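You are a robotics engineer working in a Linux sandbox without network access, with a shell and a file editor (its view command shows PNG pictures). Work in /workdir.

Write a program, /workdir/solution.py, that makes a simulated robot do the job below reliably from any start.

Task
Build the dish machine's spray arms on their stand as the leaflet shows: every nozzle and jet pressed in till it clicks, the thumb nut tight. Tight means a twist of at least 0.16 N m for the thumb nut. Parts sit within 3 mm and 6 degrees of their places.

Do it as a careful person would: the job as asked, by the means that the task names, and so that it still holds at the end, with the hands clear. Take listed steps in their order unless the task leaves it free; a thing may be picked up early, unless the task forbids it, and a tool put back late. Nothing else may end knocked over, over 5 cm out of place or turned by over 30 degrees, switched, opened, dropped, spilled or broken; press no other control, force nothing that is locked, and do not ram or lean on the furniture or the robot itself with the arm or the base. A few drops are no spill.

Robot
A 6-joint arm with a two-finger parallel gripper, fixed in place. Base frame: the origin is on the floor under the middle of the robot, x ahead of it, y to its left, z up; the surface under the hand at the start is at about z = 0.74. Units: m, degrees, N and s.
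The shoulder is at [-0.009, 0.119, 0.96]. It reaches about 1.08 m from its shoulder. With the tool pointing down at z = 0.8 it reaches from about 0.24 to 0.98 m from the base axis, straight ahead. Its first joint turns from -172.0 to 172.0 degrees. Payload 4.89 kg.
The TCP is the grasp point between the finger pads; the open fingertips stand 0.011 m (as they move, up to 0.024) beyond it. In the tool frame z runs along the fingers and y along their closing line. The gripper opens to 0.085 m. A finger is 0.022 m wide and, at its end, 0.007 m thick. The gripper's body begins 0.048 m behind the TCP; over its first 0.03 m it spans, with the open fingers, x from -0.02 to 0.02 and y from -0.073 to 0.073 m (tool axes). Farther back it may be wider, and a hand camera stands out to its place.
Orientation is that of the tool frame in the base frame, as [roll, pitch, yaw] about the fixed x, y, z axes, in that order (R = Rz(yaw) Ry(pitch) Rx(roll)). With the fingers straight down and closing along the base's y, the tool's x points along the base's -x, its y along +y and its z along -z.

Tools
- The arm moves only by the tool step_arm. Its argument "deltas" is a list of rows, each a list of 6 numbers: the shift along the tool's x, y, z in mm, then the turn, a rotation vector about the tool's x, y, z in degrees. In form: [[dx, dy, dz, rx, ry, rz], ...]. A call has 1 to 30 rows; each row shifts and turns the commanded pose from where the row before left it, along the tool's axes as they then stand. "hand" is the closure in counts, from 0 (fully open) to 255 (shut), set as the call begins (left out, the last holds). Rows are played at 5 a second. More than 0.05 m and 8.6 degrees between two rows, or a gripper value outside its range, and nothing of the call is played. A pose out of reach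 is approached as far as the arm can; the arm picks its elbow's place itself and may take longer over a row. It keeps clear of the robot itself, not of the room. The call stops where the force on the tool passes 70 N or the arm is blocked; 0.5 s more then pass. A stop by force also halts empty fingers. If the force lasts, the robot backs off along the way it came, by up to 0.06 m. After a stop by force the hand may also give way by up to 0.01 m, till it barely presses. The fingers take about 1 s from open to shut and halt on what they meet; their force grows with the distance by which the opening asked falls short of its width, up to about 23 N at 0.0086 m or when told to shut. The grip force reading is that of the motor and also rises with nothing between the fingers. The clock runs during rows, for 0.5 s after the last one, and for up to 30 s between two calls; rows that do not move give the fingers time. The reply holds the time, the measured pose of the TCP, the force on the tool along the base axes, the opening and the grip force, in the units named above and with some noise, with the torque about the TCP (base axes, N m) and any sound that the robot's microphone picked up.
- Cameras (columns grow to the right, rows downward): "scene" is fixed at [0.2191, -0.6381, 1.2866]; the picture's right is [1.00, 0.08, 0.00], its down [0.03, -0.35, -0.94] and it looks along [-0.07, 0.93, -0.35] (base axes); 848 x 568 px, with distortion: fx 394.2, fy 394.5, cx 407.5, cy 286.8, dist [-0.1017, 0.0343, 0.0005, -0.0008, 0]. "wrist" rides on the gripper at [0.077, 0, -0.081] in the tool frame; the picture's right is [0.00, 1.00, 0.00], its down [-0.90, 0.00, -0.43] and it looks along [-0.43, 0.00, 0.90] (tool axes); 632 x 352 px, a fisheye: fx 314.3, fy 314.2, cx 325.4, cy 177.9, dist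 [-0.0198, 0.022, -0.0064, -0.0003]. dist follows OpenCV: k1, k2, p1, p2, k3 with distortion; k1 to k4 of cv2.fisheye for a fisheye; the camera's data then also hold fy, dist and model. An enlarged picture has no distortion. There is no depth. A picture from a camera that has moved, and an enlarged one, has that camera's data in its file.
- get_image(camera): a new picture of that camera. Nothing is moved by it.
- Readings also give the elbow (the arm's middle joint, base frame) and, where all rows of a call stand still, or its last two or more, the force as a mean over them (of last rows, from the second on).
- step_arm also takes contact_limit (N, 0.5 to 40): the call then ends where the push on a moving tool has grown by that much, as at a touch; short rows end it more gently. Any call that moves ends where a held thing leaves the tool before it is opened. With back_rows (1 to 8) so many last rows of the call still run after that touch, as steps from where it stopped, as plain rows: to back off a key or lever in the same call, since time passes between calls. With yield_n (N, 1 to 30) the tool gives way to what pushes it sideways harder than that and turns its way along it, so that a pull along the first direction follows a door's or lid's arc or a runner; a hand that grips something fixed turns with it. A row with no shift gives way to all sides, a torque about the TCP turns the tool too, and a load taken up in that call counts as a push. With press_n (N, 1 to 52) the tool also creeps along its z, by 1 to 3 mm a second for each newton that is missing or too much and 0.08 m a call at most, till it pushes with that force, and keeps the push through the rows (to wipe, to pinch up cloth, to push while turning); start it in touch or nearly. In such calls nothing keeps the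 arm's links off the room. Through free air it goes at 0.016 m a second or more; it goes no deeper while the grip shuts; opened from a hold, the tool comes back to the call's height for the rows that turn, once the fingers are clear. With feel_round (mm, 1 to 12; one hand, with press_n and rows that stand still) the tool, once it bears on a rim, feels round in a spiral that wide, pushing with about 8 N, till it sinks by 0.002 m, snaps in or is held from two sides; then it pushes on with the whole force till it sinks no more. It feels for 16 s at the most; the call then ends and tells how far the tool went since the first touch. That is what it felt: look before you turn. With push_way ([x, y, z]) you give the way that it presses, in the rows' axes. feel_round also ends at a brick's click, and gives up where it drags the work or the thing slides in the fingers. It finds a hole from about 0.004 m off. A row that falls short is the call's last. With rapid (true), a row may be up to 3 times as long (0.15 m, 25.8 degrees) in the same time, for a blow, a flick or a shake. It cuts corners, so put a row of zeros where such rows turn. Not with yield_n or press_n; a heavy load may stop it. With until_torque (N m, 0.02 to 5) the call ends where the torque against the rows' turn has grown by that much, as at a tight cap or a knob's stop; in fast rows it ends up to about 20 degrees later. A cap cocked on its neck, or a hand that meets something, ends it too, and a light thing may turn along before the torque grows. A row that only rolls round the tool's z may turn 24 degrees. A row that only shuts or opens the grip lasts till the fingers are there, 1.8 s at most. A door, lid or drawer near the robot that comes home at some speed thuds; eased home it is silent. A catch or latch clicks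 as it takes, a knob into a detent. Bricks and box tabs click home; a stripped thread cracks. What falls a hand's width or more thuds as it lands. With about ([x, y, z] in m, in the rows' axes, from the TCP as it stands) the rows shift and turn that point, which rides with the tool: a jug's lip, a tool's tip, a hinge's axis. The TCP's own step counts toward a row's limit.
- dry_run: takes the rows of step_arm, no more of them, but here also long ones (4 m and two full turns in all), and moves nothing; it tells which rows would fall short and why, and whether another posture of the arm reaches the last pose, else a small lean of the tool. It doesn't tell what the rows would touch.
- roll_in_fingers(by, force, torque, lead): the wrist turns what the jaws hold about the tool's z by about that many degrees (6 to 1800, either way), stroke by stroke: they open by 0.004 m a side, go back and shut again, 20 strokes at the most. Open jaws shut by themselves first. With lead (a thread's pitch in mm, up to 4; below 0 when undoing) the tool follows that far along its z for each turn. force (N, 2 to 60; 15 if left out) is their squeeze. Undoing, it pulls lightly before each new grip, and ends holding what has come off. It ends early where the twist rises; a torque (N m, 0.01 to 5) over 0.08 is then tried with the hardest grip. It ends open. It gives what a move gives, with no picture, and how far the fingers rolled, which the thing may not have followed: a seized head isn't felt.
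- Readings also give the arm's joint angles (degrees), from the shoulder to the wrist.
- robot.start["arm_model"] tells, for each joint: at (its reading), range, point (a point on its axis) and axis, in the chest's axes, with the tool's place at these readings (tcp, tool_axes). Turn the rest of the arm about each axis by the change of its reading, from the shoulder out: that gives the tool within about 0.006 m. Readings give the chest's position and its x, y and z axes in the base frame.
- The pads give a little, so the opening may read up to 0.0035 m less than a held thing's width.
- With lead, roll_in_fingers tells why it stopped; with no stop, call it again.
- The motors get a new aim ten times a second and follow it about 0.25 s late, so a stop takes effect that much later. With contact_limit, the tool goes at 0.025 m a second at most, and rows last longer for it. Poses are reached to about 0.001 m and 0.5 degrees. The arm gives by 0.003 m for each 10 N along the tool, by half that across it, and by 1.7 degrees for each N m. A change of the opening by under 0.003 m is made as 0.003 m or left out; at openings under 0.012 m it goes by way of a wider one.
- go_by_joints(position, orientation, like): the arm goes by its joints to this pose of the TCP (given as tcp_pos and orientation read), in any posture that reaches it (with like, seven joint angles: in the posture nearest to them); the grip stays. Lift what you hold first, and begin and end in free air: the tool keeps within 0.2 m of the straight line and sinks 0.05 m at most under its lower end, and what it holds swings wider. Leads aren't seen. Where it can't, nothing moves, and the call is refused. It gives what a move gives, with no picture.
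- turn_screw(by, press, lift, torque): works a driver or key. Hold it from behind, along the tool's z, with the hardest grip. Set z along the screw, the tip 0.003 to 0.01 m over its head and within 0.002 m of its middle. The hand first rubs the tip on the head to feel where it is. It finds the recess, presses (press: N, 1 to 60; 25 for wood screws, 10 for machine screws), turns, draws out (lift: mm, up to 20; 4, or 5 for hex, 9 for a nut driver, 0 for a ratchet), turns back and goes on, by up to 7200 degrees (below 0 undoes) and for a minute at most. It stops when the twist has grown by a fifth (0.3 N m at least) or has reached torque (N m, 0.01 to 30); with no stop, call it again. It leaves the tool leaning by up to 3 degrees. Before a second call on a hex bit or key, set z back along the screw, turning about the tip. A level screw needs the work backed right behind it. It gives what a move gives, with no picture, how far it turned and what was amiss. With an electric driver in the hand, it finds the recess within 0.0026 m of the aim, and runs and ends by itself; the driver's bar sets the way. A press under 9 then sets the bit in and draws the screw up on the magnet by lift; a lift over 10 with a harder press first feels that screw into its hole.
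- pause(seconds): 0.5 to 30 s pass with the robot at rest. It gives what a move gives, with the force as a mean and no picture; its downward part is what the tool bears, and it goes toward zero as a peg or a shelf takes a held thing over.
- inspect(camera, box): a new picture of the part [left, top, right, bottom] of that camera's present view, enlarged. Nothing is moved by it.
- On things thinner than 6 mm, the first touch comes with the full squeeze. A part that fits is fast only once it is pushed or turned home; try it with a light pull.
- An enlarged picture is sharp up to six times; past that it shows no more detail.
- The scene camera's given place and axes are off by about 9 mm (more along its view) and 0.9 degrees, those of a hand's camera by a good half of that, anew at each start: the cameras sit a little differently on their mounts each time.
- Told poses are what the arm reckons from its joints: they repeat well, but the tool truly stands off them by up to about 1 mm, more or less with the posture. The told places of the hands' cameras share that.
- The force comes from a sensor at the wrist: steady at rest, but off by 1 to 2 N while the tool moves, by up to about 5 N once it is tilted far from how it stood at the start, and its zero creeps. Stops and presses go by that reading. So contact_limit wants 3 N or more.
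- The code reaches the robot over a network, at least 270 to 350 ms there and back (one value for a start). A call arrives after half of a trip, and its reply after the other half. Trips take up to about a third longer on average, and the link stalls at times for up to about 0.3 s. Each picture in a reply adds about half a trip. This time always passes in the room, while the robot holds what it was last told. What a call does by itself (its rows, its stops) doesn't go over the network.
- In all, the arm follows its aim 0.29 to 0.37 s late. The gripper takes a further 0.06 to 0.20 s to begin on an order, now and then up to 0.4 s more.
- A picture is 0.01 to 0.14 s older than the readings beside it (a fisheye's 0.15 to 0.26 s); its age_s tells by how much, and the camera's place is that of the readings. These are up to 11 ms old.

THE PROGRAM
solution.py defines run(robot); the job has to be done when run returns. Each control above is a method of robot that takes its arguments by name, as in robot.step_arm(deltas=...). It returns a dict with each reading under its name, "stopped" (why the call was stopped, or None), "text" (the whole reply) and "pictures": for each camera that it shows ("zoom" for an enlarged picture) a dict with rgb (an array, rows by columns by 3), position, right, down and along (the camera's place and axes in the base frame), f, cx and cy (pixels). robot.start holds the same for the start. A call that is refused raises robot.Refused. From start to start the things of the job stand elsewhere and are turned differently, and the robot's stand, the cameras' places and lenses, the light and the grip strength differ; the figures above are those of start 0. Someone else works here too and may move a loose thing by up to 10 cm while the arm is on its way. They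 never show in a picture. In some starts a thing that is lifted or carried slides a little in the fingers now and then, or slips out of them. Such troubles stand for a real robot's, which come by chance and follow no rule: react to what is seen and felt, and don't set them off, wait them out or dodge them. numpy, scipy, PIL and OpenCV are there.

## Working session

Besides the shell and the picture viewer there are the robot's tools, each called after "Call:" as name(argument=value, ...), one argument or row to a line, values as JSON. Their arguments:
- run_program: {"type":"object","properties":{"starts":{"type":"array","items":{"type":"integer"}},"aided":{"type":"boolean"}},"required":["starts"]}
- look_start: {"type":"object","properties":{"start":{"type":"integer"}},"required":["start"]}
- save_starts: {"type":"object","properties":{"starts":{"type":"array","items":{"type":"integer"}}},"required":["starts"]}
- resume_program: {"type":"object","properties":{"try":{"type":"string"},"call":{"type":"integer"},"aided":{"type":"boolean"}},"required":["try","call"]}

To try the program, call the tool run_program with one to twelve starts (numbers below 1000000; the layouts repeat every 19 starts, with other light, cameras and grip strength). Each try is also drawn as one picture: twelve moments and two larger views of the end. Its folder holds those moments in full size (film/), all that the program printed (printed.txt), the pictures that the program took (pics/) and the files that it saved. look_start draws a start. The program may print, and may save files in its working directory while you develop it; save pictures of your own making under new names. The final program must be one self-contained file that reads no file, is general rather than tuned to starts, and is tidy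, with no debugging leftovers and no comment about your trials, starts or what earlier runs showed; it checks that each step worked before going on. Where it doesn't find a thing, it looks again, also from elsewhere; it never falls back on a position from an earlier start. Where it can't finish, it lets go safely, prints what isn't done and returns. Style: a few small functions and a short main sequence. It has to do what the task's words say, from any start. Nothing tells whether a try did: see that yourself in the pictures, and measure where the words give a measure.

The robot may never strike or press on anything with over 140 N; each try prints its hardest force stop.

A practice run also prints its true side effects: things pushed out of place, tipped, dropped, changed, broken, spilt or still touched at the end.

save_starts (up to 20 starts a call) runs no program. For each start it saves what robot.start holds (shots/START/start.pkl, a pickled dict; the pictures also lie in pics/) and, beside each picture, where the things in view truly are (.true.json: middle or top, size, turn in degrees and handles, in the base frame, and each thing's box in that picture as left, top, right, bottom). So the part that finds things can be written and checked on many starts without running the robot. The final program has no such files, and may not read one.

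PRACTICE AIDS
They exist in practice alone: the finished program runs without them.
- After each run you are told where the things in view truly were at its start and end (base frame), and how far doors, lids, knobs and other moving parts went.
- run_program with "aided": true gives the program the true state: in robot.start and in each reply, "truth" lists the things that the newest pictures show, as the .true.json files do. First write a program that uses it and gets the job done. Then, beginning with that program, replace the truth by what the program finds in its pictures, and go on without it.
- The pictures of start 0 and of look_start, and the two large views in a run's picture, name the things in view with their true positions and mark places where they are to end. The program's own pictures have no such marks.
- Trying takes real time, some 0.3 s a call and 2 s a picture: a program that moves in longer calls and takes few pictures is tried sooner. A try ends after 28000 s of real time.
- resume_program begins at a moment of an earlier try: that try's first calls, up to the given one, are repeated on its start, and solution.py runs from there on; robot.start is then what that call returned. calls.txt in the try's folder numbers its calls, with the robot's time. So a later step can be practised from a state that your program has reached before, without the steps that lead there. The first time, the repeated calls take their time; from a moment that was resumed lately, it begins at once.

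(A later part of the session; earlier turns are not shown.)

```bash
cd /workdir && cat dev/src/00_head.py dev/src/10_shapes.py dev/src/20_vision.py
```

```text
"""Builds the dish machine's spray arms on their stand.

The hand camera maps the bench and is calibrated on the stand. Each part is measured by fitting
its known shape to the edges in a picture, gripped from a direction that is clear, measured again
in the hand, seated and checked. Lengths are in mm, angles in degrees and poses are 4 x 4 matrices.
"""
import re
from contextlib import suppress
from dataclasses import dataclass, field
from functools import cached_property, lru_cache
from itertools import islice, product

import cv2
import numpy as np
from scipy.linalg import block_diag
from scipy.spatial.transform import Rotation

X, Y, Z = np.eye(3)
BENCH_LEVEL = 740.0


class Trouble(Exception):
    """A step did not work out."""


# ---------------------------------------------------------------- geometry

def unit(v):
    return v / np.maximum(np.linalg.norm(v, axis=-1, keepdims=True), 1e-9)


def dot(a, b):
    return np.sum(a * b, axis=-1)


def turn(axis, degrees):
    """The rotation about an axis; either may be an array of many."""
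    return Rotation.from_rotvec(np.asarray(degrees, float)[..., None] * axis, degrees=True).as_matrix()


def angle_between(a, b):
    return np.degrees(np.arccos(np.clip(dot(unit(a), unit(b)), -1, 1)))


def swing(a, b):
    """The shortest rotation that takes direction a to direction b."""
    axis = np.cross(a, b)
    if np.linalg.norm(axis) < 1e-6:
        axis = np.cross(a, X if abs(a[0]) < 0.9 else Y)
    return turn(unit(axis), angle_between(a, b))


def pose(place=(0, 0, 0), rotation=np.eye(3)):
    place, rotation = np.asarray(place, float), np.asarray(rotation, float)
    T = np.zeros(np.broadcast_shapes(place.shape[:-1], rotation.shape[:-2]) + (4, 4))
    T[..., :3, :3], T[..., :3, 3], T[..., 3, 3] = rotation, place, 1
    return T


def flat_pose(place, heading):
    return pose(place, turn(Z, heading))


def aimed(place, heading, lean):
    """A tool pose whose fingers lean from straight down toward a heading, with the camera behind them."""
    return pose(place, turn(Z, heading) @ turn(Y, -np.asarray(lean, float)) @ np.diag([-1.0, 1, -1]))


def between(first, last, share):
    """The pose that share of the way from the first to the last."""
    way = Rotation.from_matrix(first[:3, :3].T @ last[:3, :3]).as_rotvec()
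    return pose((1 - share) * first[:3, 3] + share * last[:3, 3],
                first[:3, :3] @ Rotation.from_rotvec(share * way).as_matrix())


def heading_of(v):
    return np.degrees(np.arctan2(v[..., 1], v[..., 0]))


def shifted(T, by):
    return pose(T[..., :3, 3] + by, T[..., :3, :3])


def apply(T, points):
    """The points (one, or rows of them) carried by a pose, or by each of many poses."""
    points = np.asarray(points)
    place = T[..., :3, 3] if points.ndim == 1 else T[..., None, :3, 3]
    return points @ np.swapaxes(T[..., :3, :3], -1, -2) + place


def inverse(T):
    return np.linalg.inv(T)


def grid(*values):
    """One column for each list of values, with a row for every combination."""
    return [column.ravel() for column in np.meshgrid(*values, indexing="ij")]


def disc(radius):
    size = 2 * int(round(radius)) + 1
    return cv2.getStructuringElement(cv2.MORPH_ELLIPSE, (size, size))


def fill(image, corners, value):
    """Paints the convex hull of the corners."""
    corners = np.round(np.clip(corners, -2e4, 2e4) * 16).astype(np.int32)
    cv2.fillConvexPoly(image, cv2.convexHull(corners), value, cv2.LINE_8, 4)


# ---------------------------------------------------------------- the kit and the gripper

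def box(xs, ys, zs):
    return np.array(list(product(xs, ys, zs)), float)


def ring(radius, z, x=0.0, y=0.0, count=40):
    angles = np.linspace(0, 2 * np.pi, count, endpoint=False)
    return np.stack([x + radius * np.cos(angles), y + radius * np.sin(angles), np.full(count, z)], 1)


def turned(*profile, x=0.0, y=0.0):
    """A convex body of revolution through the given (radius, height) pairs."""
    return np.vstack([ring(radius, z, x, y) for radius, z in profile])


def rounded(half_x, half_y, radius, z):
    corner = ring(radius, z, count=24) @ turn(Z, 7.5).T
    return corner + np.sign(corner) * [half_x - radius, half_y - radius, 0]


@dataclass(eq=False)
class Kind:
    """What all things of one sort share. The origin is under the middle and z is up."""
    name: str
    solids: list                                # convex pieces, each given by its corners
    marks: list = field(default_factory=list)   # closed lines that show as edges
    tint: str = None                            # the picture layer in which the outline shows
    width: float = 0.0                          # across the faces to grip
    band: tuple = (0.0, 0.0)                    # the heights between which those faces run
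    faces: int = 0                              # how many ways it can be gripped; 0 if round
    count: int = 1
    seat: float = 0.0                           # the height of its origin on the finished stand
    holes: tuple = ()                           # where an arm takes its plugs
    plate: list = None                          # flat pieces that make up its figure from above

    @property
    def height(self):
        return max(solid[:, 2].max() for solid in self.solids)

    @property
    def middle(self):
        return Z * np.mean(self.band)

    def width_in(self, held):
        """The width between the pads, for that pose in the tool's frame."""
        return self.height if is_endwise(held) else self.width


def is_endwise(held):
    """Whether the fingers close along the axis of a part with that pose in the tool's frame."""
    return np.abs(held[..., 1, 2]) > 0.7


def plug_kind(name, tint, count, seat, stem, head, tip):
    """A nozzle or jet from the (radius, top) of its stem, its head and its tip."""
    solids = [turned((stem[0] - 1.2, 0), (stem[0], 1.2), stem), turned((head[0], stem[1]), head, tip)]
    return Kind(name, solids, [ring(0.55 * tip[0], tip[1])], tint, 2 * head[0], (stem[1], head[1]), 0, count, seat)


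def ring_kind(name, tint, radius, height, seat):
    body = turned((radius - 0.6, 0), (radius, 0.6), (radius, height - 0.6), (radius - 0.6, height))
    return Kind(name, [body], [ring(8.4, height)], tint, 2 * radius, (0, height), seat=seat)


def arm_kind(name, size, holes, hole_radius, seat):
    length, width, height = size
    top, holes = rounded(length / 2, width / 2, 5, height), holes + tuple(-x for x in holes)
    marks = [top, ring(8.6, height)] + [ring(hole_radius, height, x) for x in holes]
    return Kind(name, [np.vstack([top, top * [1, 1, 0]])], marks, None, width, (0, height), 2, 1, seat, holes,
                [top])


def nut_kind():
    top = ring(1, 18, count=64)
    top[:, :2] *= 16.55 - 0.45 * np.cos(np.radians(8 * heading_of(top)))[:, None]
    return Kind("thumb nut", [np.vstack([top, top * [1, 1, 0]])], [top, ring(5.4, 18)], None, 32.2, (0, 18), 8,
                seat=111)


def stand_kind():
    solids = [box((-172, 172), (-22, 22), (0.9, 6)), box((-16, 16), (-127.5, 127.5), (0.9, 6)),
              turned((40, 0.9), (40, 7), (39, 8)), turned((18.1, 8), (18.1, 20))]
    for s in (1, -1):
        solids += [box((s * 154, s * 166), (-19.5, 19.5), (6, 30)), box((-13.5, 13.5), (s * 112, s * 124), (6, 86))]
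        for t in (1, -1):
            solids += [box((s * 154, s * 166), (t * 19.5, t * 25.7), (6, 42.3)),
                       box((t * 13.5, t * 19.7), (s * 112, s * 124), (6, 98.5))]
    screws = [ring(4, 7.3, x, y) for x, y in ((110, 0), (-110, 0), (0, 75), (0, -75))]
    return Kind("stand", solids, [ring(18.1, 20)] + screws, "dark", plate=solids[:3])


def board_kind():
    top = rounded(142, 81, 12, 8)
    sockets = [(x, y, 10.2) for x in (67, 117) for y in (-49, 0, 49)]
    sockets += [(17, y, 8.7) for y in (-49, 0, 49)] + [(-37, -50, 8.7)]
    pegs = [(-38, -2, 6.5), (-42, 45, 6.5), (-106, -37, 4.5), (-107, 42, 6.5)]
    solids = [np.vstack([top, top * [1, 1, 0]])]
    solids += [turned((r, 8), (r, 17), x=x, y=y) for x, y, r in sockets]
    solids += [turned((r, 8), (r, 12), x=x, y=y) for x, y, r in pegs]
    return Kind("nozzle board", solids, [ring(r - 3.5, 17, x, y) for x, y, r in sockets], "white", plate=[top])


def leaflet_kind():
    """The origin is in the middle of its foot, and it leans back along x."""
    strips = [box((x, x + 10), (-210, 210), (0,)) for x in range(0, 150, 10)]
    sheet = np.array([[0, -210, 2], [0, 210, 2], [148, 210, 258], [148, -210, 258]], float)
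    solids = [np.vstack([strip, strip + np.outer(strip[:, 0] * 1.73 + 3, Z)]) for strip in strips]
    return Kind("leaflet", solids, [sheet], plate=[box((0, 40), (-210, 210), (0,))])


STAND, BOARD, LEAFLET, NUT = stand_kind(), board_kind(), leaflet_kind(), nut_kind()
SPINDLE = Kind("spindle", [turned((8, 20), (8, 107)), turned((5, 107), (5, 126))])
BEARING = ring_kind("thrust bearing", "orange", 17, 10, seat=20)
WASH_ARM = arm_kind("wash arm", (340, 36, 22), (50, 95, 140), 6.3, seat=30)
NOZZLE = plug_kind("wash nozzle", "blue", 6, 42, stem=(5.9, 10), head=(10, 22), tip=(5.2, 27))
SLEEVE = ring_kind("spacer sleeve", "dark", 13, 34, seat=52)
RINSE_ARM = arm_kind("rinse arm", (256, 24, 16), (55, 97), 4.9, seat=86)
JET = plug_kind("rinse jet", "red", 4, 93, stem=(4.3, 9), head=(8, 20), tip=(4.2, 25))
WASHER = ring_kind("top washer", "green", 15, 9, seat=102)
ORDER = (BEARING, WASH_ARM, NOZZLE, SLEEVE, RINSE_ARM, JET, WASHER, NUT)
ARMS = (WASH_ARM, RINSE_ARM)
PLUGS = {NOZZLE: WASH_ARM, JET: RINSE_ARM}
SMALL = tuple(kind for kind in ORDER if kind not in ARMS)


@dataclass(eq=False)
class Thing:
    kind: Kind
    pose: np.ndarray
    seated: bool = False
    view: object = None                         # the picture it was last measured in
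    quality: float = 0.0                        # how well its shape matched there
    tries: int = 0                              # how often the hand has gone for it

    @property
    def axis(self):
        return self.pose[:3, 2]

    @property
    def lies(self):
        return abs(self.axis[2]) < 0.7

    @property
    def middle(self):
        return apply(self.pose, self.kind.middle)

    @property
    def solids(self):
        return [apply(self.pose, solid) for solid in self.kind.solids]

    @property
    def top(self):
        return max(solid[:, 2].max() for solid in self.solids)


FULL_OPENING = 85.0
PAD_HALF = 11.0


def fingertip(opening):
    """How far the fingertips stand beyond the TCP; the linkage swings them out as it shuts."""
    return np.sqrt(57.5 ** 2 - (opening / 2 - 5.5) ** 2) - 34.3


def finger_boxes(opening, shut):
    """The space that the fingers sweep from one opening to a smaller one."""
    inner, outer, tip = shut / 2, opening / 2, fingertip(shut)
    return [b for s in (1, -1) for b in (
        box((-PAD_HALF, PAD_HALF), (s * inner, s * (outer + 7)), (tip - 38, tip)),
        box((-8, 8), (s * (outer + 7), s * (outer + 13)), (tip - 38, tip - 8)),
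        box((-19.5, 19.5), (s * inner, s * (outer + 33)), (-48, tip - 38)))]


BODY_BOXES = [box((-20, 20), (-73, 73), (-100, -48)), box((-36, 36), (-36, 36), (-190, -100)),
              box((40, 98), (-13, 13), (-115, -84)), box((-57, -35), (-21, 21), (-118, -78))]


def skin(solids, spacing):
    """Points over the faces of the solids' bounding boxes."""
    points = []
    for solid in solids:
        low, high = solid.min(0), solid.max(0)
        cloud = np.stack(grid(*[np.linspace(a, b, int(np.ceil((b - a) / spacing)) + 1)
                                for a, b in zip(low, high)]), 1)
        points.append(cloud[((cloud == low) | (cloud == high)).any(1)])
    return np.vstack(points).astype(np.float32)


# ---------------------------------------------------------------- pictures and shape fitting

WOOD_COLOUR = np.array([185.0, 160.0, 112.0])


class Camera:
    """The hand camera: where it is said to sit on the tool, and the error of that."""

    def __init__(self, start, tool):
        self.lens = start["pictures"]["wrist"]
        self.on_tool = inverse(tool) @ self.told_pose(self.lens)
        self.error, self.gain = np.eye(4), np.ones(3)

    def balance(self, views):
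        """Sets the colour gains so that the bench, the yellowest large thing in view, gets a set colour."""
        colours = np.vstack([cv2.blur(view.rgb, (7, 7)).reshape(-1, 3) for view in views]) + 4.0
        colours = colours[colours[:, 1] > 60]
        yellow = np.log(colours[:, 1] / colours[:, 2])
        self.gain = WOOD_COLOUR / np.median(colours[yellow > np.percentile(yellow, 96) - 0.1], 0)
        tint_layer.cache_clear()

    @staticmethod
    def told_pose(picture):
        axes = np.stack([picture["right"], picture["down"], picture["along"]], 1)
        return pose(np.array(picture["position"]) * 1000, Rotation.from_matrix(axes).as_matrix())

    def box_around(self, tool, target, half_width):
        """The part of the fisheye picture that shows the target and that much on each side."""
        ray = apply(inverse(tool @ self.on_tool), target)
        rows, columns = self.lens["rgb"].shape[:2]
        u, v = unit(ray[:2]) * np.radians(angle_between(ray, Z)) * self.lens["f"] + [self.lens["cx"], self.lens["cy"]]
        half = min(np.arctan2(half_width, np.linalg.norm(ray)) * self.lens["f"], columns / 2 - 1)
        u, v = np.clip(u, half, columns - half), np.clip(v, 12, rows - 12)
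        return [int(u - half), int(v - 12), int(u + half), int(v + 12)]


class View:
    """An enlarged, and so undistorted, picture from the hand camera."""

    def __init__(self, picture, camera, opening):
        self.camera, self.told, self.opening = camera, camera.told_pose(picture), opening
        self.rgb, self.f = picture["rgb"], picture["f"]
        self.centre = np.array([picture["cx"], picture["cy"]])
        self.tool = self.told @ inverse(camera.on_tool)
        self.size = np.array(self.rgb.shape[1::-1])

    @property
    def pose(self):
        return self.told @ self.camera.error

    @property
    def from_base(self):
        return inverse(self.pose)

    def project(self, points):
        local = apply(self.from_base, points)
        return self.centre + self.f * local[..., :2] / np.maximum(local[..., 2:], 5)

    def on_level(self, pixels, z):
        """Where the rays through these pixels meet the height z."""
        flat = (np.asarray(pixels, float) - self.centre) / self.f
        rays = np.concatenate([flat, np.ones_like(flat[..., :1])], -1) @ self.pose[:3, :3].T
        return self.pose[:3, 3] + rays * (z - self.pose[2, 3]) / np.minimum(rays[..., 2:], -1e-3)

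    def scale(self, point):
        """Pixels for each mm at that point."""
        return self.f / max(apply(self.from_base, point)[2], 5)

    def mask(self, solids, grow=0.0):
        image = np.zeros(self.rgb.shape[:2], np.uint8)
        for solid in solids:
            if (apply(self.from_base, solid)[:, 2] > 5).any():
                fill(image, self.project(solid), 1)
        return (cv2.dilate(image, disc(grow)) if grow >= 1 else image) > 0

    @cached_property
    def hand(self):
        """Where the gripper hides the bench."""
        half, tip = self.opening / 2, fingertip(self.opening)
        links = [np.vstack([box((-20, 20), (s * half, s * (half + 35)), (tip - 36,)),
                            box((-20, 20), (s * 6, s * 73), (-55,))]) for s in (1, -1)]
        solids = finger_boxes(self.opening, self.opening) + links + [box((-20, 20), (-73, 73), (-55, -46))]
        return self.mask([apply(self.tool, solid) for solid in solids], min(self.f * 0.02, 25))

    def cover(self, things, z):
        """Where the gripper or one of the things hides what lies at the height z."""
        solids = [np.c_[solid[:, :2], np.maximum(solid[:, 2], z)]
                  for thing in things for solid in thing.solids if solid[:, 2].max() > z]
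        return self.hand | self.mask(solids, 1 + self.f / 400)

    def shows(self, pixels, hidden=None, border=2):
        inside = ((pixels > border) & (pixels < self.size - 1 - border)).all(-1)
        if hidden is None:
            return inside
        u, v = np.moveaxis(np.clip(pixels, 0, self.size - 1).astype(int), -1, 0)
        return inside & ~hidden[v, u]

    def layer(self, tint):
        return tint_layer(self, tint)

    def stain(self, tint):
        """Which pixels have that tint."""
        red, green, blue = cv2.split(self.layer("log"))
        return {"blue": lambda: blue - red > 0.3,
                "red": lambda: (red - green > 0.5) & (green - blue < 0.45),
                "green": lambda: (green - red > 0.22) & (green - blue > 0.22),
                "orange": lambda: (red - blue > 0.85) & (green - blue > 0.55) & (red > np.log(110)),
                "dark": lambda: np.maximum(red, blue) < np.log(105)}[tint]()


@lru_cache(maxsize=24)
def tint_layer(view, tint):
    """The picture as a layer that is high on things of one tint; "log" keeps all three colours."""
    rgb = cv2.GaussianBlur((view.rgb * view.camera.gain).astype(np.float32), (0, 0), 0.9)
    red, green, blue = cv2.split(rgb)
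    return {"log": lambda: np.log(rgb + 12), "blue": lambda: (blue - red) / 120, "red": lambda: (red - green) / 100,
            "green": lambda: (green - red) / 90, "orange": lambda: (red - blue - 0.4 * green) / 100,
            "dark": lambda: -np.sqrt(red + green) / 5, "white": lambda: blue / 100,
            "wood": lambda: np.clip((np.log((green + 4) / (blue + 4)) - 0.21) / 0.04, -1, 1)}[tint]()


def trace(view, T, corners, spacing):
    """Points along a closed line of a thing's corners, with their pixels and the normals there."""
    loop = np.vstack([corners, corners[:1]])
    pixels = view.project(apply(T, loop))
    steps = np.diff(pixels, axis=0)
    run = np.r_[0, np.cumsum(np.linalg.norm(steps, axis=1) + 1e-6)]
    at = np.linspace(0, run[-1], max(int(run[-1] / spacing), 12), endpoint=False)
    points = np.stack([np.interp(at, run, column) for column in loop.T], 1)
    normals = unit(steps[np.searchsorted(run, at, "right") - 1] @ [[0, -1], [1, 0]])
    return points, view.project(apply(T, points)), normals


def outline(view, kind, T, spacing):
    """Points on the silhouette of a thing, with their pixels and outward normals."""
    hulls, parts = [], []
    for solid in kind.solids:
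        pixels = view.project(apply(T, solid))
        order = cv2.convexHull(pixels.astype(np.float32), returnPoints=False)[:, 0]
        normals = unit((np.roll(pixels[order], -1, 0) - pixels[order]) @ [[0, -1], [1, 0]])
        hulls.append((normals, dot(normals, pixels[order])))
        parts.append(trace(view, T, solid[order], spacing))
    points, pixels, normals = (np.vstack(column) for column in zip(*parts))
    outside = np.all([((pixels + 0.4 * normals) @ n.T - c).max(1) > 0 for n, c in hulls], 0)
    return points[outside], pixels[outside], normals[outside]


def edge_offsets(layer, pixels, normals, span):
    """How far along each normal the nearest strong edge lies, and how strong it is."""
    step = max(1.0, span / 10)
    ticks = np.arange(-np.ceil(span / step) - 2, np.ceil(span / step) + 3) * step
    line = pixels[:, None] + ticks[:, None] * normals[:, None]
    sides = [line + side * (normals @ [[0, 1], [-1, 0]])[:, None] for side in (-2, 0, 2)]
    values = np.mean([cv2.remap(layer, side.astype(np.float32), None, cv2.INTER_LINEAR,
                                borderMode=cv2.BORDER_REPLICATE) for side in sides], 0)
    fall = values[:, :-2] - values[:, 2:]
    strength = np.linalg.norm(fall, axis=2) if fall.ndim == 3 else fall
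    before, here, after = strength[:, :-2], strength[:, 1:-1], strength[:, 2:]
    peaks = here * (here >= before) * (here >= after) * np.exp(-0.7 * (ticks[2:-2] / span) ** 2)
    best = np.arange(len(pixels)), peaks.argmax(1)
    bend = np.maximum(2 * here[best] - before[best] - after[best], 1e-6)
    return ticks[2:-2][best[1]] + step * np.clip((after[best] - before[best]) / bend / 2, -1, 1), peaks[best]


def match_edges(view, kind, T, reach, hidden):
    """Pairs points of the shape with edges within reach: points, edge pixels, normals and weights."""
    scale = view.scale(T[:3, 3])
    span, spacing = max(reach * scale, 2.5), max(scale * 0.8, 4.0)
    lines = [(outline(view, kind, T, spacing), kind.tint)] if kind.tint else []
    if kind.marks and dot(T[:3, 2], unit(view.pose[:3, 3] - T[:3, 3])) > 0.3:
        traced = [trace(view, T, mark, spacing / 2) for mark in kind.marks]
        lines.append(([np.vstack(column) for column in zip(*traced)], "log"))
    found = [np.zeros((0, 8))]
    for (points, pixels, normals), tint in lines:
        seen = view.shows(pixels, hidden)
        if seen.any():
            offsets, strength = edge_offsets(view.layer(tint), pixels[seen], normals[seen], span)
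            edges = pixels[seen] + offsets[:, None] * normals[seen]
            found.append(np.c_[points[seen], edges, normals[seen], np.clip(strength / 0.1 - 0.3, 0, 1)])
    found = np.vstack(found)
    return found[:, :3], found[:, 3:5], found[:, 5:7], found[:, 7]


def misfit(view, T, centre, swell, match):
    """The points' distances from their edges in pixels, and how these change with the thing, camera and swell."""
    points, edges, normals, _ = match
    world, axes = apply(T, points), view.pose[:3, :3]
    local = apply(view.from_base, world)
    scale = view.f / local[:, 2]
    slope = np.c_[normals, -dot(normals, local[:, :2]) / local[:, 2]] * scale[:, None]
    pull = slope @ axes.T
    jacobian = np.c_[pull, np.cross(world - centre, pull), -slope, -np.cross(local, slope), scale]
    return dot(view.project(world) - edges, normals) + swell * scale, jacobian


def fit(views, kind, T, doubt, reaches, hidden=None, up=Z, calibrate=False):
    """Fits a shape to pictures, from the pose T on. Returns the pose and the share of its edges found.

    doubt is how far T may be off: across and along the direction up, in tilt from it and in heading about it.
    The last unknown is the swell, by which blur and reflections move all edges outward.
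    """
    hidden = hidden or [None] * len(views)
    side, height, tilt, heading = doubt
    mount = [12, 12, 12, 0.02, 0.02, 0.02] if calibrate else [1e-6] * 6
    axes = block_diag(swing(Z, up), swing(Z, up), np.eye(7))
    prior = axes * np.r_[side, side, height, np.radians([tilt, tilt, heading]), mount, 0.2] ** -2.0 @ axes.T
    moved, camera = np.zeros(13), views[0].camera
    for reach in reaches:
        matches = [match_edges(view, kind, T, reach, mask) for view, mask in zip(views, hidden)]
        for narrowing in (0.5, 0.25, 0.15):
            centre, normal, gradient = apply(T, kind.middle), prior.copy(), prior @ moved
            for view, match in zip(views, matches):
                error, jacobian = misfit(view, T, centre, moved[12], match)
                width = max(reach * view.scale(centre) * narrowing, 0.6)
                weight = match[3] / (width ** 2 + error ** 2) * min(1.0, 60 / max(len(error), 1))
                normal += jacobian.T * weight @ jacobian
                gradient += jacobian.T @ (weight * error)
            step = -np.linalg.solve(normal, gradient)
            moved += step
            T = pose(centre + step[:3], Rotation.from_rotvec(step[3:6]).as_matrix()) @ shifted(T, -centre)
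            if calibrate:
                camera.error = camera.error @ pose(step[6:9], Rotation.from_rotvec(step[9:12]).as_matrix())
    errors = [np.abs(misfit(view, T, centre, moved[12], match)[0]) / max(0.4 * view.scale(centre), 1.2)
              for view, match in zip(views, matches)]
    hits = np.concatenate([match[3] * (error < 1) for match, error in zip(matches, errors)])
    return T, (hits.mean() if len(hits) > 15 else 0.0)
```

```bash
cd /workdir && cat dev/src/30_detect.py dev/src/35_bench.py dev/src/40_arm.py
```

```text
# ---------------------------------------------------------------- finding things

class Patch:
    """A square of the bench's plane in cells; x runs along the columns and y along the rows."""

    def __init__(self, centre, half, cell):
        self.corner, self.cell, self.count = np.asarray(centre)[:2] - half, cell, int(2 * half / cell) + 1

    def blank(self):
        return np.zeros((self.count, self.count), np.float32)

    def cells(self, points):
        return (points[..., :2] - self.corner) / self.cell

    def points(self, cells, z):
        flat = self.corner + np.asarray(cells) * self.cell
        return np.concatenate([flat, np.full_like(flat[..., :1], z)], -1)

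    def everywhere(self, z):
        return self.points(np.indices((self.count, self.count))[::-1].transpose(1, 2, 0), z)

    def read(self, image, points):
        columns, rows = np.moveaxis(np.clip(self.cells(points) + 0.5, 0, self.count - 1).astype(np.int32), -1, 0)
        return image[rows, columns]

    def mask(self, solids):
        image = self.blank()
        for solid in solids:
            fill(image, self.cells(solid), 1)
        return image

    def wood(self, views, things, z):
        """The plane at height z as the views show it: 1 for wood, -1 for anything else, 0 if unseen."""
        points = self.everywhere(z)
        total, weights = self.blank(), self.blank()
        for view in views:
            pixels = view.project(points).astype(np.float32)
            rays = points - view.pose[:3, 3]
            seen = view.shows(pixels, view.cover(things, z - 25))
            weight = seen * (view.f * rays[..., 2] / dot(rays, rays)) ** 4
            total += weight * cv2.remap(view.layer("wood"), pixels, None, cv2.INTER_LINEAR)
            weights += weight
        return total / (weights + 1e-4)


def figure_matches(wood, patch, kind, headings):
    """For each heading, where the kind's figure best stands out from the wood: (score, cell, heading)."""
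    reach = max(np.linalg.norm(piece[:, :2], axis=1).max() for piece in kind.plate)
    stencil = Patch((0, 0), patch.cell * np.ceil((reach + 25) / patch.cell), patch.cell)
    for heading in headings:
        inside = stencil.mask([piece @ turn(Z, heading).T for piece in kind.plate])
        around = cv2.dilate(inside, disc(18 / patch.cell)) - cv2.dilate(inside, disc(5 / patch.cell))
        if kind is LEAFLET:
            around *= 1 - stencil.mask([box((0, 80), (-250, 250), (0,)) @ turn(Z, heading).T])
        scores = [cv2.filter2D(wood, -1, part / abs(part.sum()), borderType=cv2.BORDER_CONSTANT)
                  for part in (around, -inside)]
        _, score, _, cell = cv2.minMaxLoc(np.minimum(*scores) + 0.5 * np.maximum(*scores))
        yield score / 1.5, cell, heading


def find_large(views, kind, known, patch, level, headings=range(0, 180, 3)):
    """Looks for the stand, the board, the leaflet or an arm; returns None if it does not show."""
    top = level + max(piece[:, 2].max() for piece in kind.plate)
    score, cell, heading = max(figure_matches(patch.wood(views, known, top), patch, kind, headings))
    if score < 0.45:
        return None
    place = patch.points(cell, level)
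    views = [view for view in views if view.shows(view.project(place), border=-300)]
    hidden = [view.cover(known, top) for view in views]
    fits = [fit(views, kind, flat_pose(place, heading + flip), (8, 0.05, 0.02, 4), (8, 6, 4, 2.5), hidden)
            for flip in ((0, 180) if kind is BOARD else (0,))]
    T, support = max(fits, key=lambda result: result[1])
    return Thing(kind, T) if support > (0.6 if kind in ARMS else 0.3) else None


def resting_poses(kind):
    """The ways in which a small part can rest, as poses with the bench at z = 0 under its middle."""
    rotations, heights = [np.eye(3)], [kind.middle[2]]
    if kind in PLUGS:
        rotations, heights = rotations + [turn(X, 180)], heights + [kind.height - kind.middle[2]]
    if kind in PLUGS or kind is SLEEVE:
        lying = list(turn(Z, np.arange(0, 360 if kind in PLUGS else 180, 15)) @ turn(Y, 90))
        rotations, heights = rotations + lying, heights + [kind.width / 2] * len(lying)
    return pose(np.outer(heights, Z), np.array(rotations)) @ pose(-kind.middle)


def blobs(view, kind, taken):
    """Where the picture has the kind's colour, with holes filled. For the nut, where it is not wood."""
    stain = (view.stain(kind.tint) if kind.tint else view.layer("wood") < 0) & ~taken
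    contours = cv2.findContours(stain.astype(np.uint8), cv2.RETR_EXTERNAL, cv2.CHAIN_APPROX_SIMPLE)[0]
    return cv2.drawContours(np.zeros(stain.shape, np.uint8), contours, -1, 1, -1) > 0


def figure(view, kind, T):
    """The pixels on which a thing's colour is to be expected. The nut's sides mirror what is around it."""
    return view.mask([apply(T, solid) for solid in (kind.solids if kind.tint else kind.marks)])


def likeness(view, kind, T, stain, hidden):
    """The share of a thing's figure that has its colour, and the share of the figure that is in view."""
    pixels = view.project(apply(T, np.vstack(kind.solids))).astype(np.float32)
    shown = figure(view, kind, T) & ~hidden
    whole = cv2.contourArea(cv2.convexHull(pixels))
    return np.count_nonzero(shown & stain) / (np.count_nonzero(shown) + 1), np.count_nonzero(shown) / (whole + 1)


def thick_spots(view, kind, stain, level):
    """The middles of the blobs that are thick enough to be such a part, thickest first."""
    depth = cv2.distanceTransform(stain.astype(np.uint8), cv2.DIST_L2, 5)
    for _ in range(30):
        _, radius, _, pixel = cv2.minMaxLoc(depth)
        if radius < 2:
            return
        expected = kind.width / 2 * view.scale(view.on_level(pixel, level))
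        cv2.circle(depth, pixel, int(max(radius, expected) * 1.3), 0, -1)
        if 0.5 * expected < radius < 1.6 * expected:
            yield pixel


def dark_holes(view, stain, level):
    """Dark spots of the size of the nut's hole, darkest first."""
    size = 5 * view.scale(view.on_level(view.size / 2, level))
    shade = view.layer("log")[..., 1]
    depth = (cv2.GaussianBlur(shade, (0, 0), 1.6 * size) - cv2.GaussianBlur(shade, (0, 0), 0.5 * size))
    depth *= cv2.blur(stain.astype(np.float32), (int(4 * size),) * 2) > 0.6
    for _ in range(8):
        _, contrast, _, pixel = cv2.minMaxLoc(depth)
        if contrast < 0.12:
            return
        cv2.circle(depth, pixel, int(2.5 * size), 0, -1)
        yield pixel


def best_match(view, kind, guesses, stain, hidden):
    """Fits the guesses that cover the most of the colour; returns the best pose and its quality."""
    def gain(T):
        shown = figure(view, kind, T) & ~hidden
        return (2 * np.count_nonzero(shown & stain) - np.count_nonzero(shown)) / view.scale(T[:3, 3]) ** 2

    results = []
    for guess in sorted(guesses, key=gain, reverse=True)[:3]:
        T, support = fit([view], kind, guess, (4, 0.5, 1 if kind is NUT else 8, 15), (4, 2, 1.2), [hidden])
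        results.append((support * likeness(view, kind, T, stain, hidden)[0], T))
    return max(results, key=lambda result: result[0])


# ---------------------------------------------------------------- what is known of the bench

GOOD_MATCH = 0.45
SHARP = 2.2     # pixels for each mm in a close picture


class Relief:
    """The height of the highest thing over each cell of a patch."""

    def __init__(self, patch, things, ground):
        self.patch, self.heights, self.grown = patch, patch.blank() + ground, {}
        solids = [solid for thing in things for solid in thing.solids]
        for solid in sorted(solids, key=lambda solid: solid[:, 2].max()):
            fill(self.heights, patch.cells(solid), solid[:, 2].max())

    def near(self, points, margin):
        """The greatest height within the margin of each point."""
        if margin not in self.grown:
            self.grown[margin] = cv2.dilate(self.heights, disc(margin / self.patch.cell))
        return self.patch.read(self.grown[margin], points)

    def gap(self, points, margin):
        """How far the lowest of each row of points is above what lies within the margin."""
        return (points[..., 2] - self.near(points, margin)).min(-1)


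class Bench:
    """The things on the bench and the lie of the bench itself."""

    def __init__(self, stand):
        self.stand, self.level = stand.pose, stand.pose[2, 3]
        self.things = [stand, Thing(SPINDLE, stand.pose)]
        self.patch = Patch(stand.pose[:3, 3], 1000, 4)
        self.back = self.stand[:3, 1] * np.sign(self.stand[:3, 1] @ self.stand[:3, 3])
        self.top, self.bare = self.patch.blank() + 1, self.patch.blank()
        self.ground = self.patch.blank() + self.level
        self.last_seen = {}

    def of(self, *kinds):
        return [thing for thing in self.things if thing.kind in kinds]

    def loose(self, *kinds):
        return [thing for thing in self.of(*kinds) if not thing.seated]

    def others(self, thing):
        return [other for other in self.things if other is not thing]

    def forget(self, thing):
        self.things.remove(thing)
        self.last_seen[thing.kind] = thing.middle

    def chart(self, views):
        """Maps the bench top and the large loose things on it."""
        self.things = [thing for thing in self.things if thing not in self.loose(BOARD, *ARMS)]
        for kind in (LEAFLET, BOARD, *ARMS):
            if not self.of(kind):
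                headings = heading_of(self.back) + np.arange(-45, 46, 3) if kind is LEAFLET else range(0, 180, 3)
                found = find_large(views, kind, self.things, self.patch, self.level, headings)
                self.things += [found] if found else []
        wood = self.patch.wood(views, self.things, self.level)
        self.top = self.best_rectangle(np.clip(wood - 0.6, -0.4, 0.4) * (wood != 0))
        self.bare = self.top * (cv2.blur(wood, (3, 3)) > 0.1)
        self.fence(wood)

    def best_rectangle(self, scores):
        """The cells of the rectangle around the stand, and square to it, that has the highest sum."""
        steps = (apply(inverse(self.stand), self.patch.everywhere(0))[..., :2] / self.patch.cell + 400).astype(int)
        inside = np.abs(steps - 400) < 50
        for axis in (0, 1, 0, 1):
            run = np.cumsum(np.bincount(steps[..., axis].ravel(), (scores * inside[..., 1 - axis]).ravel()))
            inside[..., axis] = (steps[..., axis] > run[:400].argmin()) & (steps[..., axis] <= 400 + run[400:].argmax())
        return inside.all(-1).astype(np.float32)

    def fence(self, wood):
        """Raises the ground over strange things, beside the bench and behind the leaflet, where the wall is."""
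        behind = self.patch.everywhere(0) @ self.back
        front = behind[self.top > 0].min()
        wall = max([(solid @ self.back).max() for thing in self.of(LEAFLET) for solid in thing.solids], default=1000)
        strange = cv2.morphologyEx((wood < 0) * self.top, cv2.MORPH_OPEN, disc(6)) > 0
        strange &= behind > self.stand[:3, 3] @ self.back
        beside = (self.top == 0) & (behind > front + 60)
        self.ground = self.level + np.select([behind > wall + 20, beside, strange], [700, 80, 60]).astype(np.float32)

    def relief(self, things, around=None):
        """A coarse relief of the whole bench, or a fine one around a point."""
        if around is None:
            return Relief(self.patch, things, self.ground)
        return Relief(Patch(around, 140, 0.75), things, self.level)

    def guesses(self, view, kind, pixel):
        """The poses in which a part could rest on the bench or on something flat, and show at that pixel."""
        relief = self.relief(self.of(STAND, BOARD, *ARMS), view.on_level(pixel, self.level + 20))
        floors = {self.level} | {solid[:, 2].max() for thing in self.of(STAND, BOARD, *ARMS)
                                 for solid in thing.solids[:len(thing.kind.plate)]}
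        found = {True: [], False: []}
        for floor, T in product(floors, resting_poses(kind)):
            seen = apply(T, kind.middle) if kind.tint else apply(T, Z * kind.height)
            place = view.on_level(pixel, floor + seen[2]) - seen
            if abs(relief.near(place, 0) - floor) < 0.5 or floor == self.level:
                found[abs(relief.near(place, 0) - floor) < 0.5].append(shifted(T, place))
        return found[True] or found[False]

    def update(self, view):
        """Brings the small loose parts in line with what the view shows."""
        for thing in self.loose(*SMALL):
            self.confirm(view, thing)
        for kind in SMALL:
            self.discover(view, kind)

    def confirm(self, view, thing):
        """Measures a part anew if this view is about as sharp as any before, and forgets it if it is gone."""
        kind, sharpness = thing.kind, min(thing.view.scale(thing.middle), 2.5) if thing.view else 0
        if view.scale(thing.middle) < 0.8 * sharpness or not view.shows(view.project(thing.middle)):
            return
        hidden = view.cover(self.others(thing), thing.middle[2])
        stain = blobs(view, kind, hidden)
        if likeness(view, kind, thing.pose, stain, hidden)[1] < 0.5:
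            return
        guesses = self.guesses(view, kind, view.project(apply(thing.pose, kind.middle if kind.tint else Z * 18)))
        quality, T = max(best_match(view, kind, [thing.pose], stain, hidden),
                         best_match(view, kind, guesses, stain, hidden), key=lambda result: result[0])
        if quality < GOOD_MATCH:
            self.forget(thing)
        else:
            thing.pose, thing.view, thing.quality = T, view, quality

    def discover(self, view, kind):
        """Adds the parts of one kind that the view shows and that are not known."""
        alike = {SLEEVE: self.of(STAND, SPINDLE, *ORDER), NUT: self.of(STAND, SPINDLE, *ORDER)}.get(kind, self.of(kind))
        taken = view.hand | view.mask([solid for thing in alike + self.of(LEAFLET) for solid in thing.solids],
                                      2 * view.scale(view.on_level(view.size / 2, self.level)))
        stain = blobs(view, kind, taken)
        spots = thick_spots(view, kind, stain, self.level) if kind.tint else dark_holes(view, stain, self.level)
        for pixel in spots:
            place = view.on_level(pixel, self.level + 10)
            if not self.patch.read(self.top, place) or self.patch.read(self.ground, place) > self.level + 100:
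                continue
            hidden = view.cover(self.things, self.level + 18) | (taken if kind is SLEEVE else False)
            quality, T = best_match(view, kind, self.guesses(view, kind, pixel), stain, hidden)
            found = Thing(kind, T, view=view, quality=quality)
            apart = all(np.linalg.norm(found.middle - thing.middle) > 0.8 * kind.width for thing in self.of(kind))
            if quality > GOOD_MATCH and apart and likeness(view, kind, T, stain, hidden)[1] > 0.45:
                self.things.append(found)


# ---------------------------------------------------------------- the arm

class Kinematics:
    """Joint angles for tool poses, in the elbow-up posture that the arm starts in."""

    def __init__(self, start):
        model = start["arm_model"]
        points, axes, tcp = np.array(model["point"]) * 1000, np.array(model["axis"]), np.array(model["tcp"]) * 1000
        self.base = points[0] + np.array(start["chest position"]) * 1000
        self.offset = (points[5] - points[0]) @ axes[1]
        self.upper = np.linalg.norm(np.cross(points[3] - points[1], axes[1]))
        self.fore = np.linalg.norm(np.cross(points[4] - points[3], axes[1]))
        self.wrist, self.hand = (points[5] - tcp) @ axes[5], (tcp - points[5]) @ axes[6]
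        self.ranges = np.delete(np.array(model["range"], float), 2, 0)
        self.ranges[2, 0], self.ranges[4] = 14, (25, 155)

    def solve(self, T):
        """The joint angles (NaN out of reach) and points along the wrist and the forearm."""
        z = T[..., :3, 2]
        head = T[..., :3, 3] - self.hand * z - self.base
        with np.errstate(invalid="ignore"):
            yaw = np.radians(heading_of(head)) - np.arcsin(self.offset / np.linalg.norm(head[..., :2], axis=-1))
            ahead = np.stack([np.cos(yaw), np.sin(yaw), 0 * yaw], -1)
            left = np.cross(Z, ahead)
            link = unit(np.cross(z, left))
            knuckle = head - self.wrist * link
            out, up = dot(knuckle, ahead), knuckle[..., 2]
            elbow = np.arccos((out ** 2 + up ** 2 - self.upper ** 2 - self.fore ** 2) / (2 * self.upper * self.fore))
        shoulder = np.arctan2(out, up) - np.arctan2(self.fore * np.sin(elbow), self.upper + self.fore * np.cos(elbow))
        pitch = shoulder + elbow + np.arctan2(link[..., 2], dot(link, ahead))
        roll = np.arctan2(dot(np.cross(T[..., :3, 0], link), z), -dot(link, T[..., :3, 0]))
        joints = np.degrees(np.stack([yaw, shoulder, elbow, pitch, np.arccos(dot(z, left)), roll], -1))
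        bend = self.upper * (np.sin(shoulder)[..., None] * ahead + np.cos(shoulder)[..., None] * Z)
        inner = knuckle - self.offset * left
        links = [head + 60 * z, head, knuckle, knuckle - 65 * left, inner, 0.75 * inner + 0.25 * bend,
                 0.5 * (inner + bend)]
        return joints, np.nan_to_num(np.stack(links, -2)) + self.base

    def slack(self, joints):
        """The degrees left to the nearest end of a joint's range; negative out of reach."""
        room = np.minimum(joints - self.ranges[:, 0], self.ranges[:, 1] - joints).min(-1)
        return np.nan_to_num(room, nan=-1.0)

    @staticmethod
    def rotation(joints):
        yaw, shoulder, elbow, pitch, side, roll = np.moveaxis(joints, -1, 0)
        return (turn(Z, yaw) @ turn(Y, shoulder + elbow - pitch) @ turn(X, 90 - side)
                @ np.diag([-1.0, 1, -1]) @ turn(Z, roll))


class Arm:
    """Moves the tool to poses and keeps the newest readings."""

    def __init__(self, robot):
        self.robot, self.reading, self.heard = robot, robot.start, []
        self.kinematics = Kinematics(robot.start)
        self.camera = Camera(robot.start, self.pose)
        self.aim = self.pose

    @property
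    def pose(self):
        rotation = Rotation.from_euler("xyz", self.reading["orientation"], degrees=True).as_matrix()
        return pose(np.array(self.reading["tcp_pos"]) * 1000, rotation)

    @property
    def joints(self):
        return np.delete(self.reading["joint angles"], 2)

    @property
    def opening(self):
        return float(np.clip(self.reading["gripper_width"] * 1000, 0, FULL_OPENING))

    def call(self, control, **arguments):
        """Runs one control of the robot; returns why it stopped early, if it did."""
        try:
            self.reading = getattr(self.robot, control)(**arguments)
        except self.robot.Refused as refusal:
            raise Trouble(f"{control} was refused: {refusal}") from refusal
        self.heard += re.findall(r"heard: (.*)", self.reading["text"])
        self.aim = self.pose
        return self.reading["stopped"]

    def follow(self, poses, opening=None, **options):
        """Plays one row for each pose; returns why it stopped early, if it did."""
        poses = np.array([self.aim, *poses])
        steps = inverse(poses[:-1]) @ poses[1:]
        rows = np.c_[steps[:, :3, 3], Rotation.from_matrix(steps[:, :3, :3]).as_rotvec(degrees=True)].tolist()
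        if opening is not None:
            options["hand"] = int(round(255 * max(1 - opening / FULL_OPENING, 0)))
        for first in range(0, len(rows), 30):
            stopped = self.call("step_arm", deltas=rows[first:first + 30], **options)
            if stopped:
                return stopped
        self.aim = poses[-1]
        return None

    def line(self, start, goal, stride=40.0):
        """Poses from start to goal: the TCP goes straight and the joints turn the tool evenly."""
        first, last = self.kinematics.solve(np.array([start, goal]))[0]
        if np.isnan([first, last]).any():
            raise Trouble("a pose is out of reach")
        way = goal[:3, 3] - start[:3, 3]
        rotations = self.kinematics.rotation(np.linspace(first, last, 13))
        fastest = Rotation.from_matrix(np.swapaxes(rotations[:-1], 1, 2) @ rotations[1:]).magnitude().max()
        count = int(max(np.linalg.norm(way), np.degrees(fastest) * 12 * 5) / stride) + 1
        share = np.arange(1, count + 1)[:, None] / count
        return list(pose(start[:3, 3] + share * way, self.kinematics.rotation(first + share * (last - first))))

    def land(self, poses, opening=None):
        """Follows poses through free air and ends with a short row, as that is tracked most closely."""
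        goal = poses[-1]
        stopped = self.follow([*poses[:-1], shifted(goal, 3 * Z), goal, goal], opening)
        if stopped or np.linalg.norm(self.pose[:3, 3] - goal[:3, 3]) > 8:
            self.aim = self.pose
            raise Trouble(f"the arm did not get there ({stopped})")
        self.aim = between(goal, self.pose, 0.5)

    def move(self, goal, opening=None):
        self.land(self.line(self.aim, goal), opening)

    def descend(self, goal, limit=6):
        """Lowers the tool to the goal by feel; returns by how many mm it ends above it."""
        count = int(np.linalg.norm(goal[:3, 3] - self.aim[:3, 3]) / 4) + 1
        self.follow([between(self.aim, goal, (i + 1) / count) for i in range(count)], contact_limit=limit)
        return self.pose[2, 3] - goal[2, 3]

    def push(self, force, poses=None, **options):
        """Pushes straight down, standing still or through the poses."""
        down = self.aim[:3, :3].T @ -Z
        self.follow(poses or [self.aim] * 6, press_n=force, push_way=down.tolist(), **options)

    def lift(self, height, opening=None):
        """Goes straight up from wherever the arm was last sent, which after a push is below where it is."""
        count = int(height / 20) + 1
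        self.follow([shifted(self.aim, height * min((i + 1) / count, 1) * Z) for i in range(count + 1)], opening)
        self.aim = self.pose

    def set_opening(self, opening):
        self.follow([self.aim] * (2 + int(abs(opening - self.opening) / 17)), opening)

    def picture(self, target, half_width):
        frame = self.camera.box_around(self.pose, target, half_width)
        return View(self.robot.inspect(camera="wrist", box=frame)["pictures"]["zoom"], self.camera, self.opening)
```

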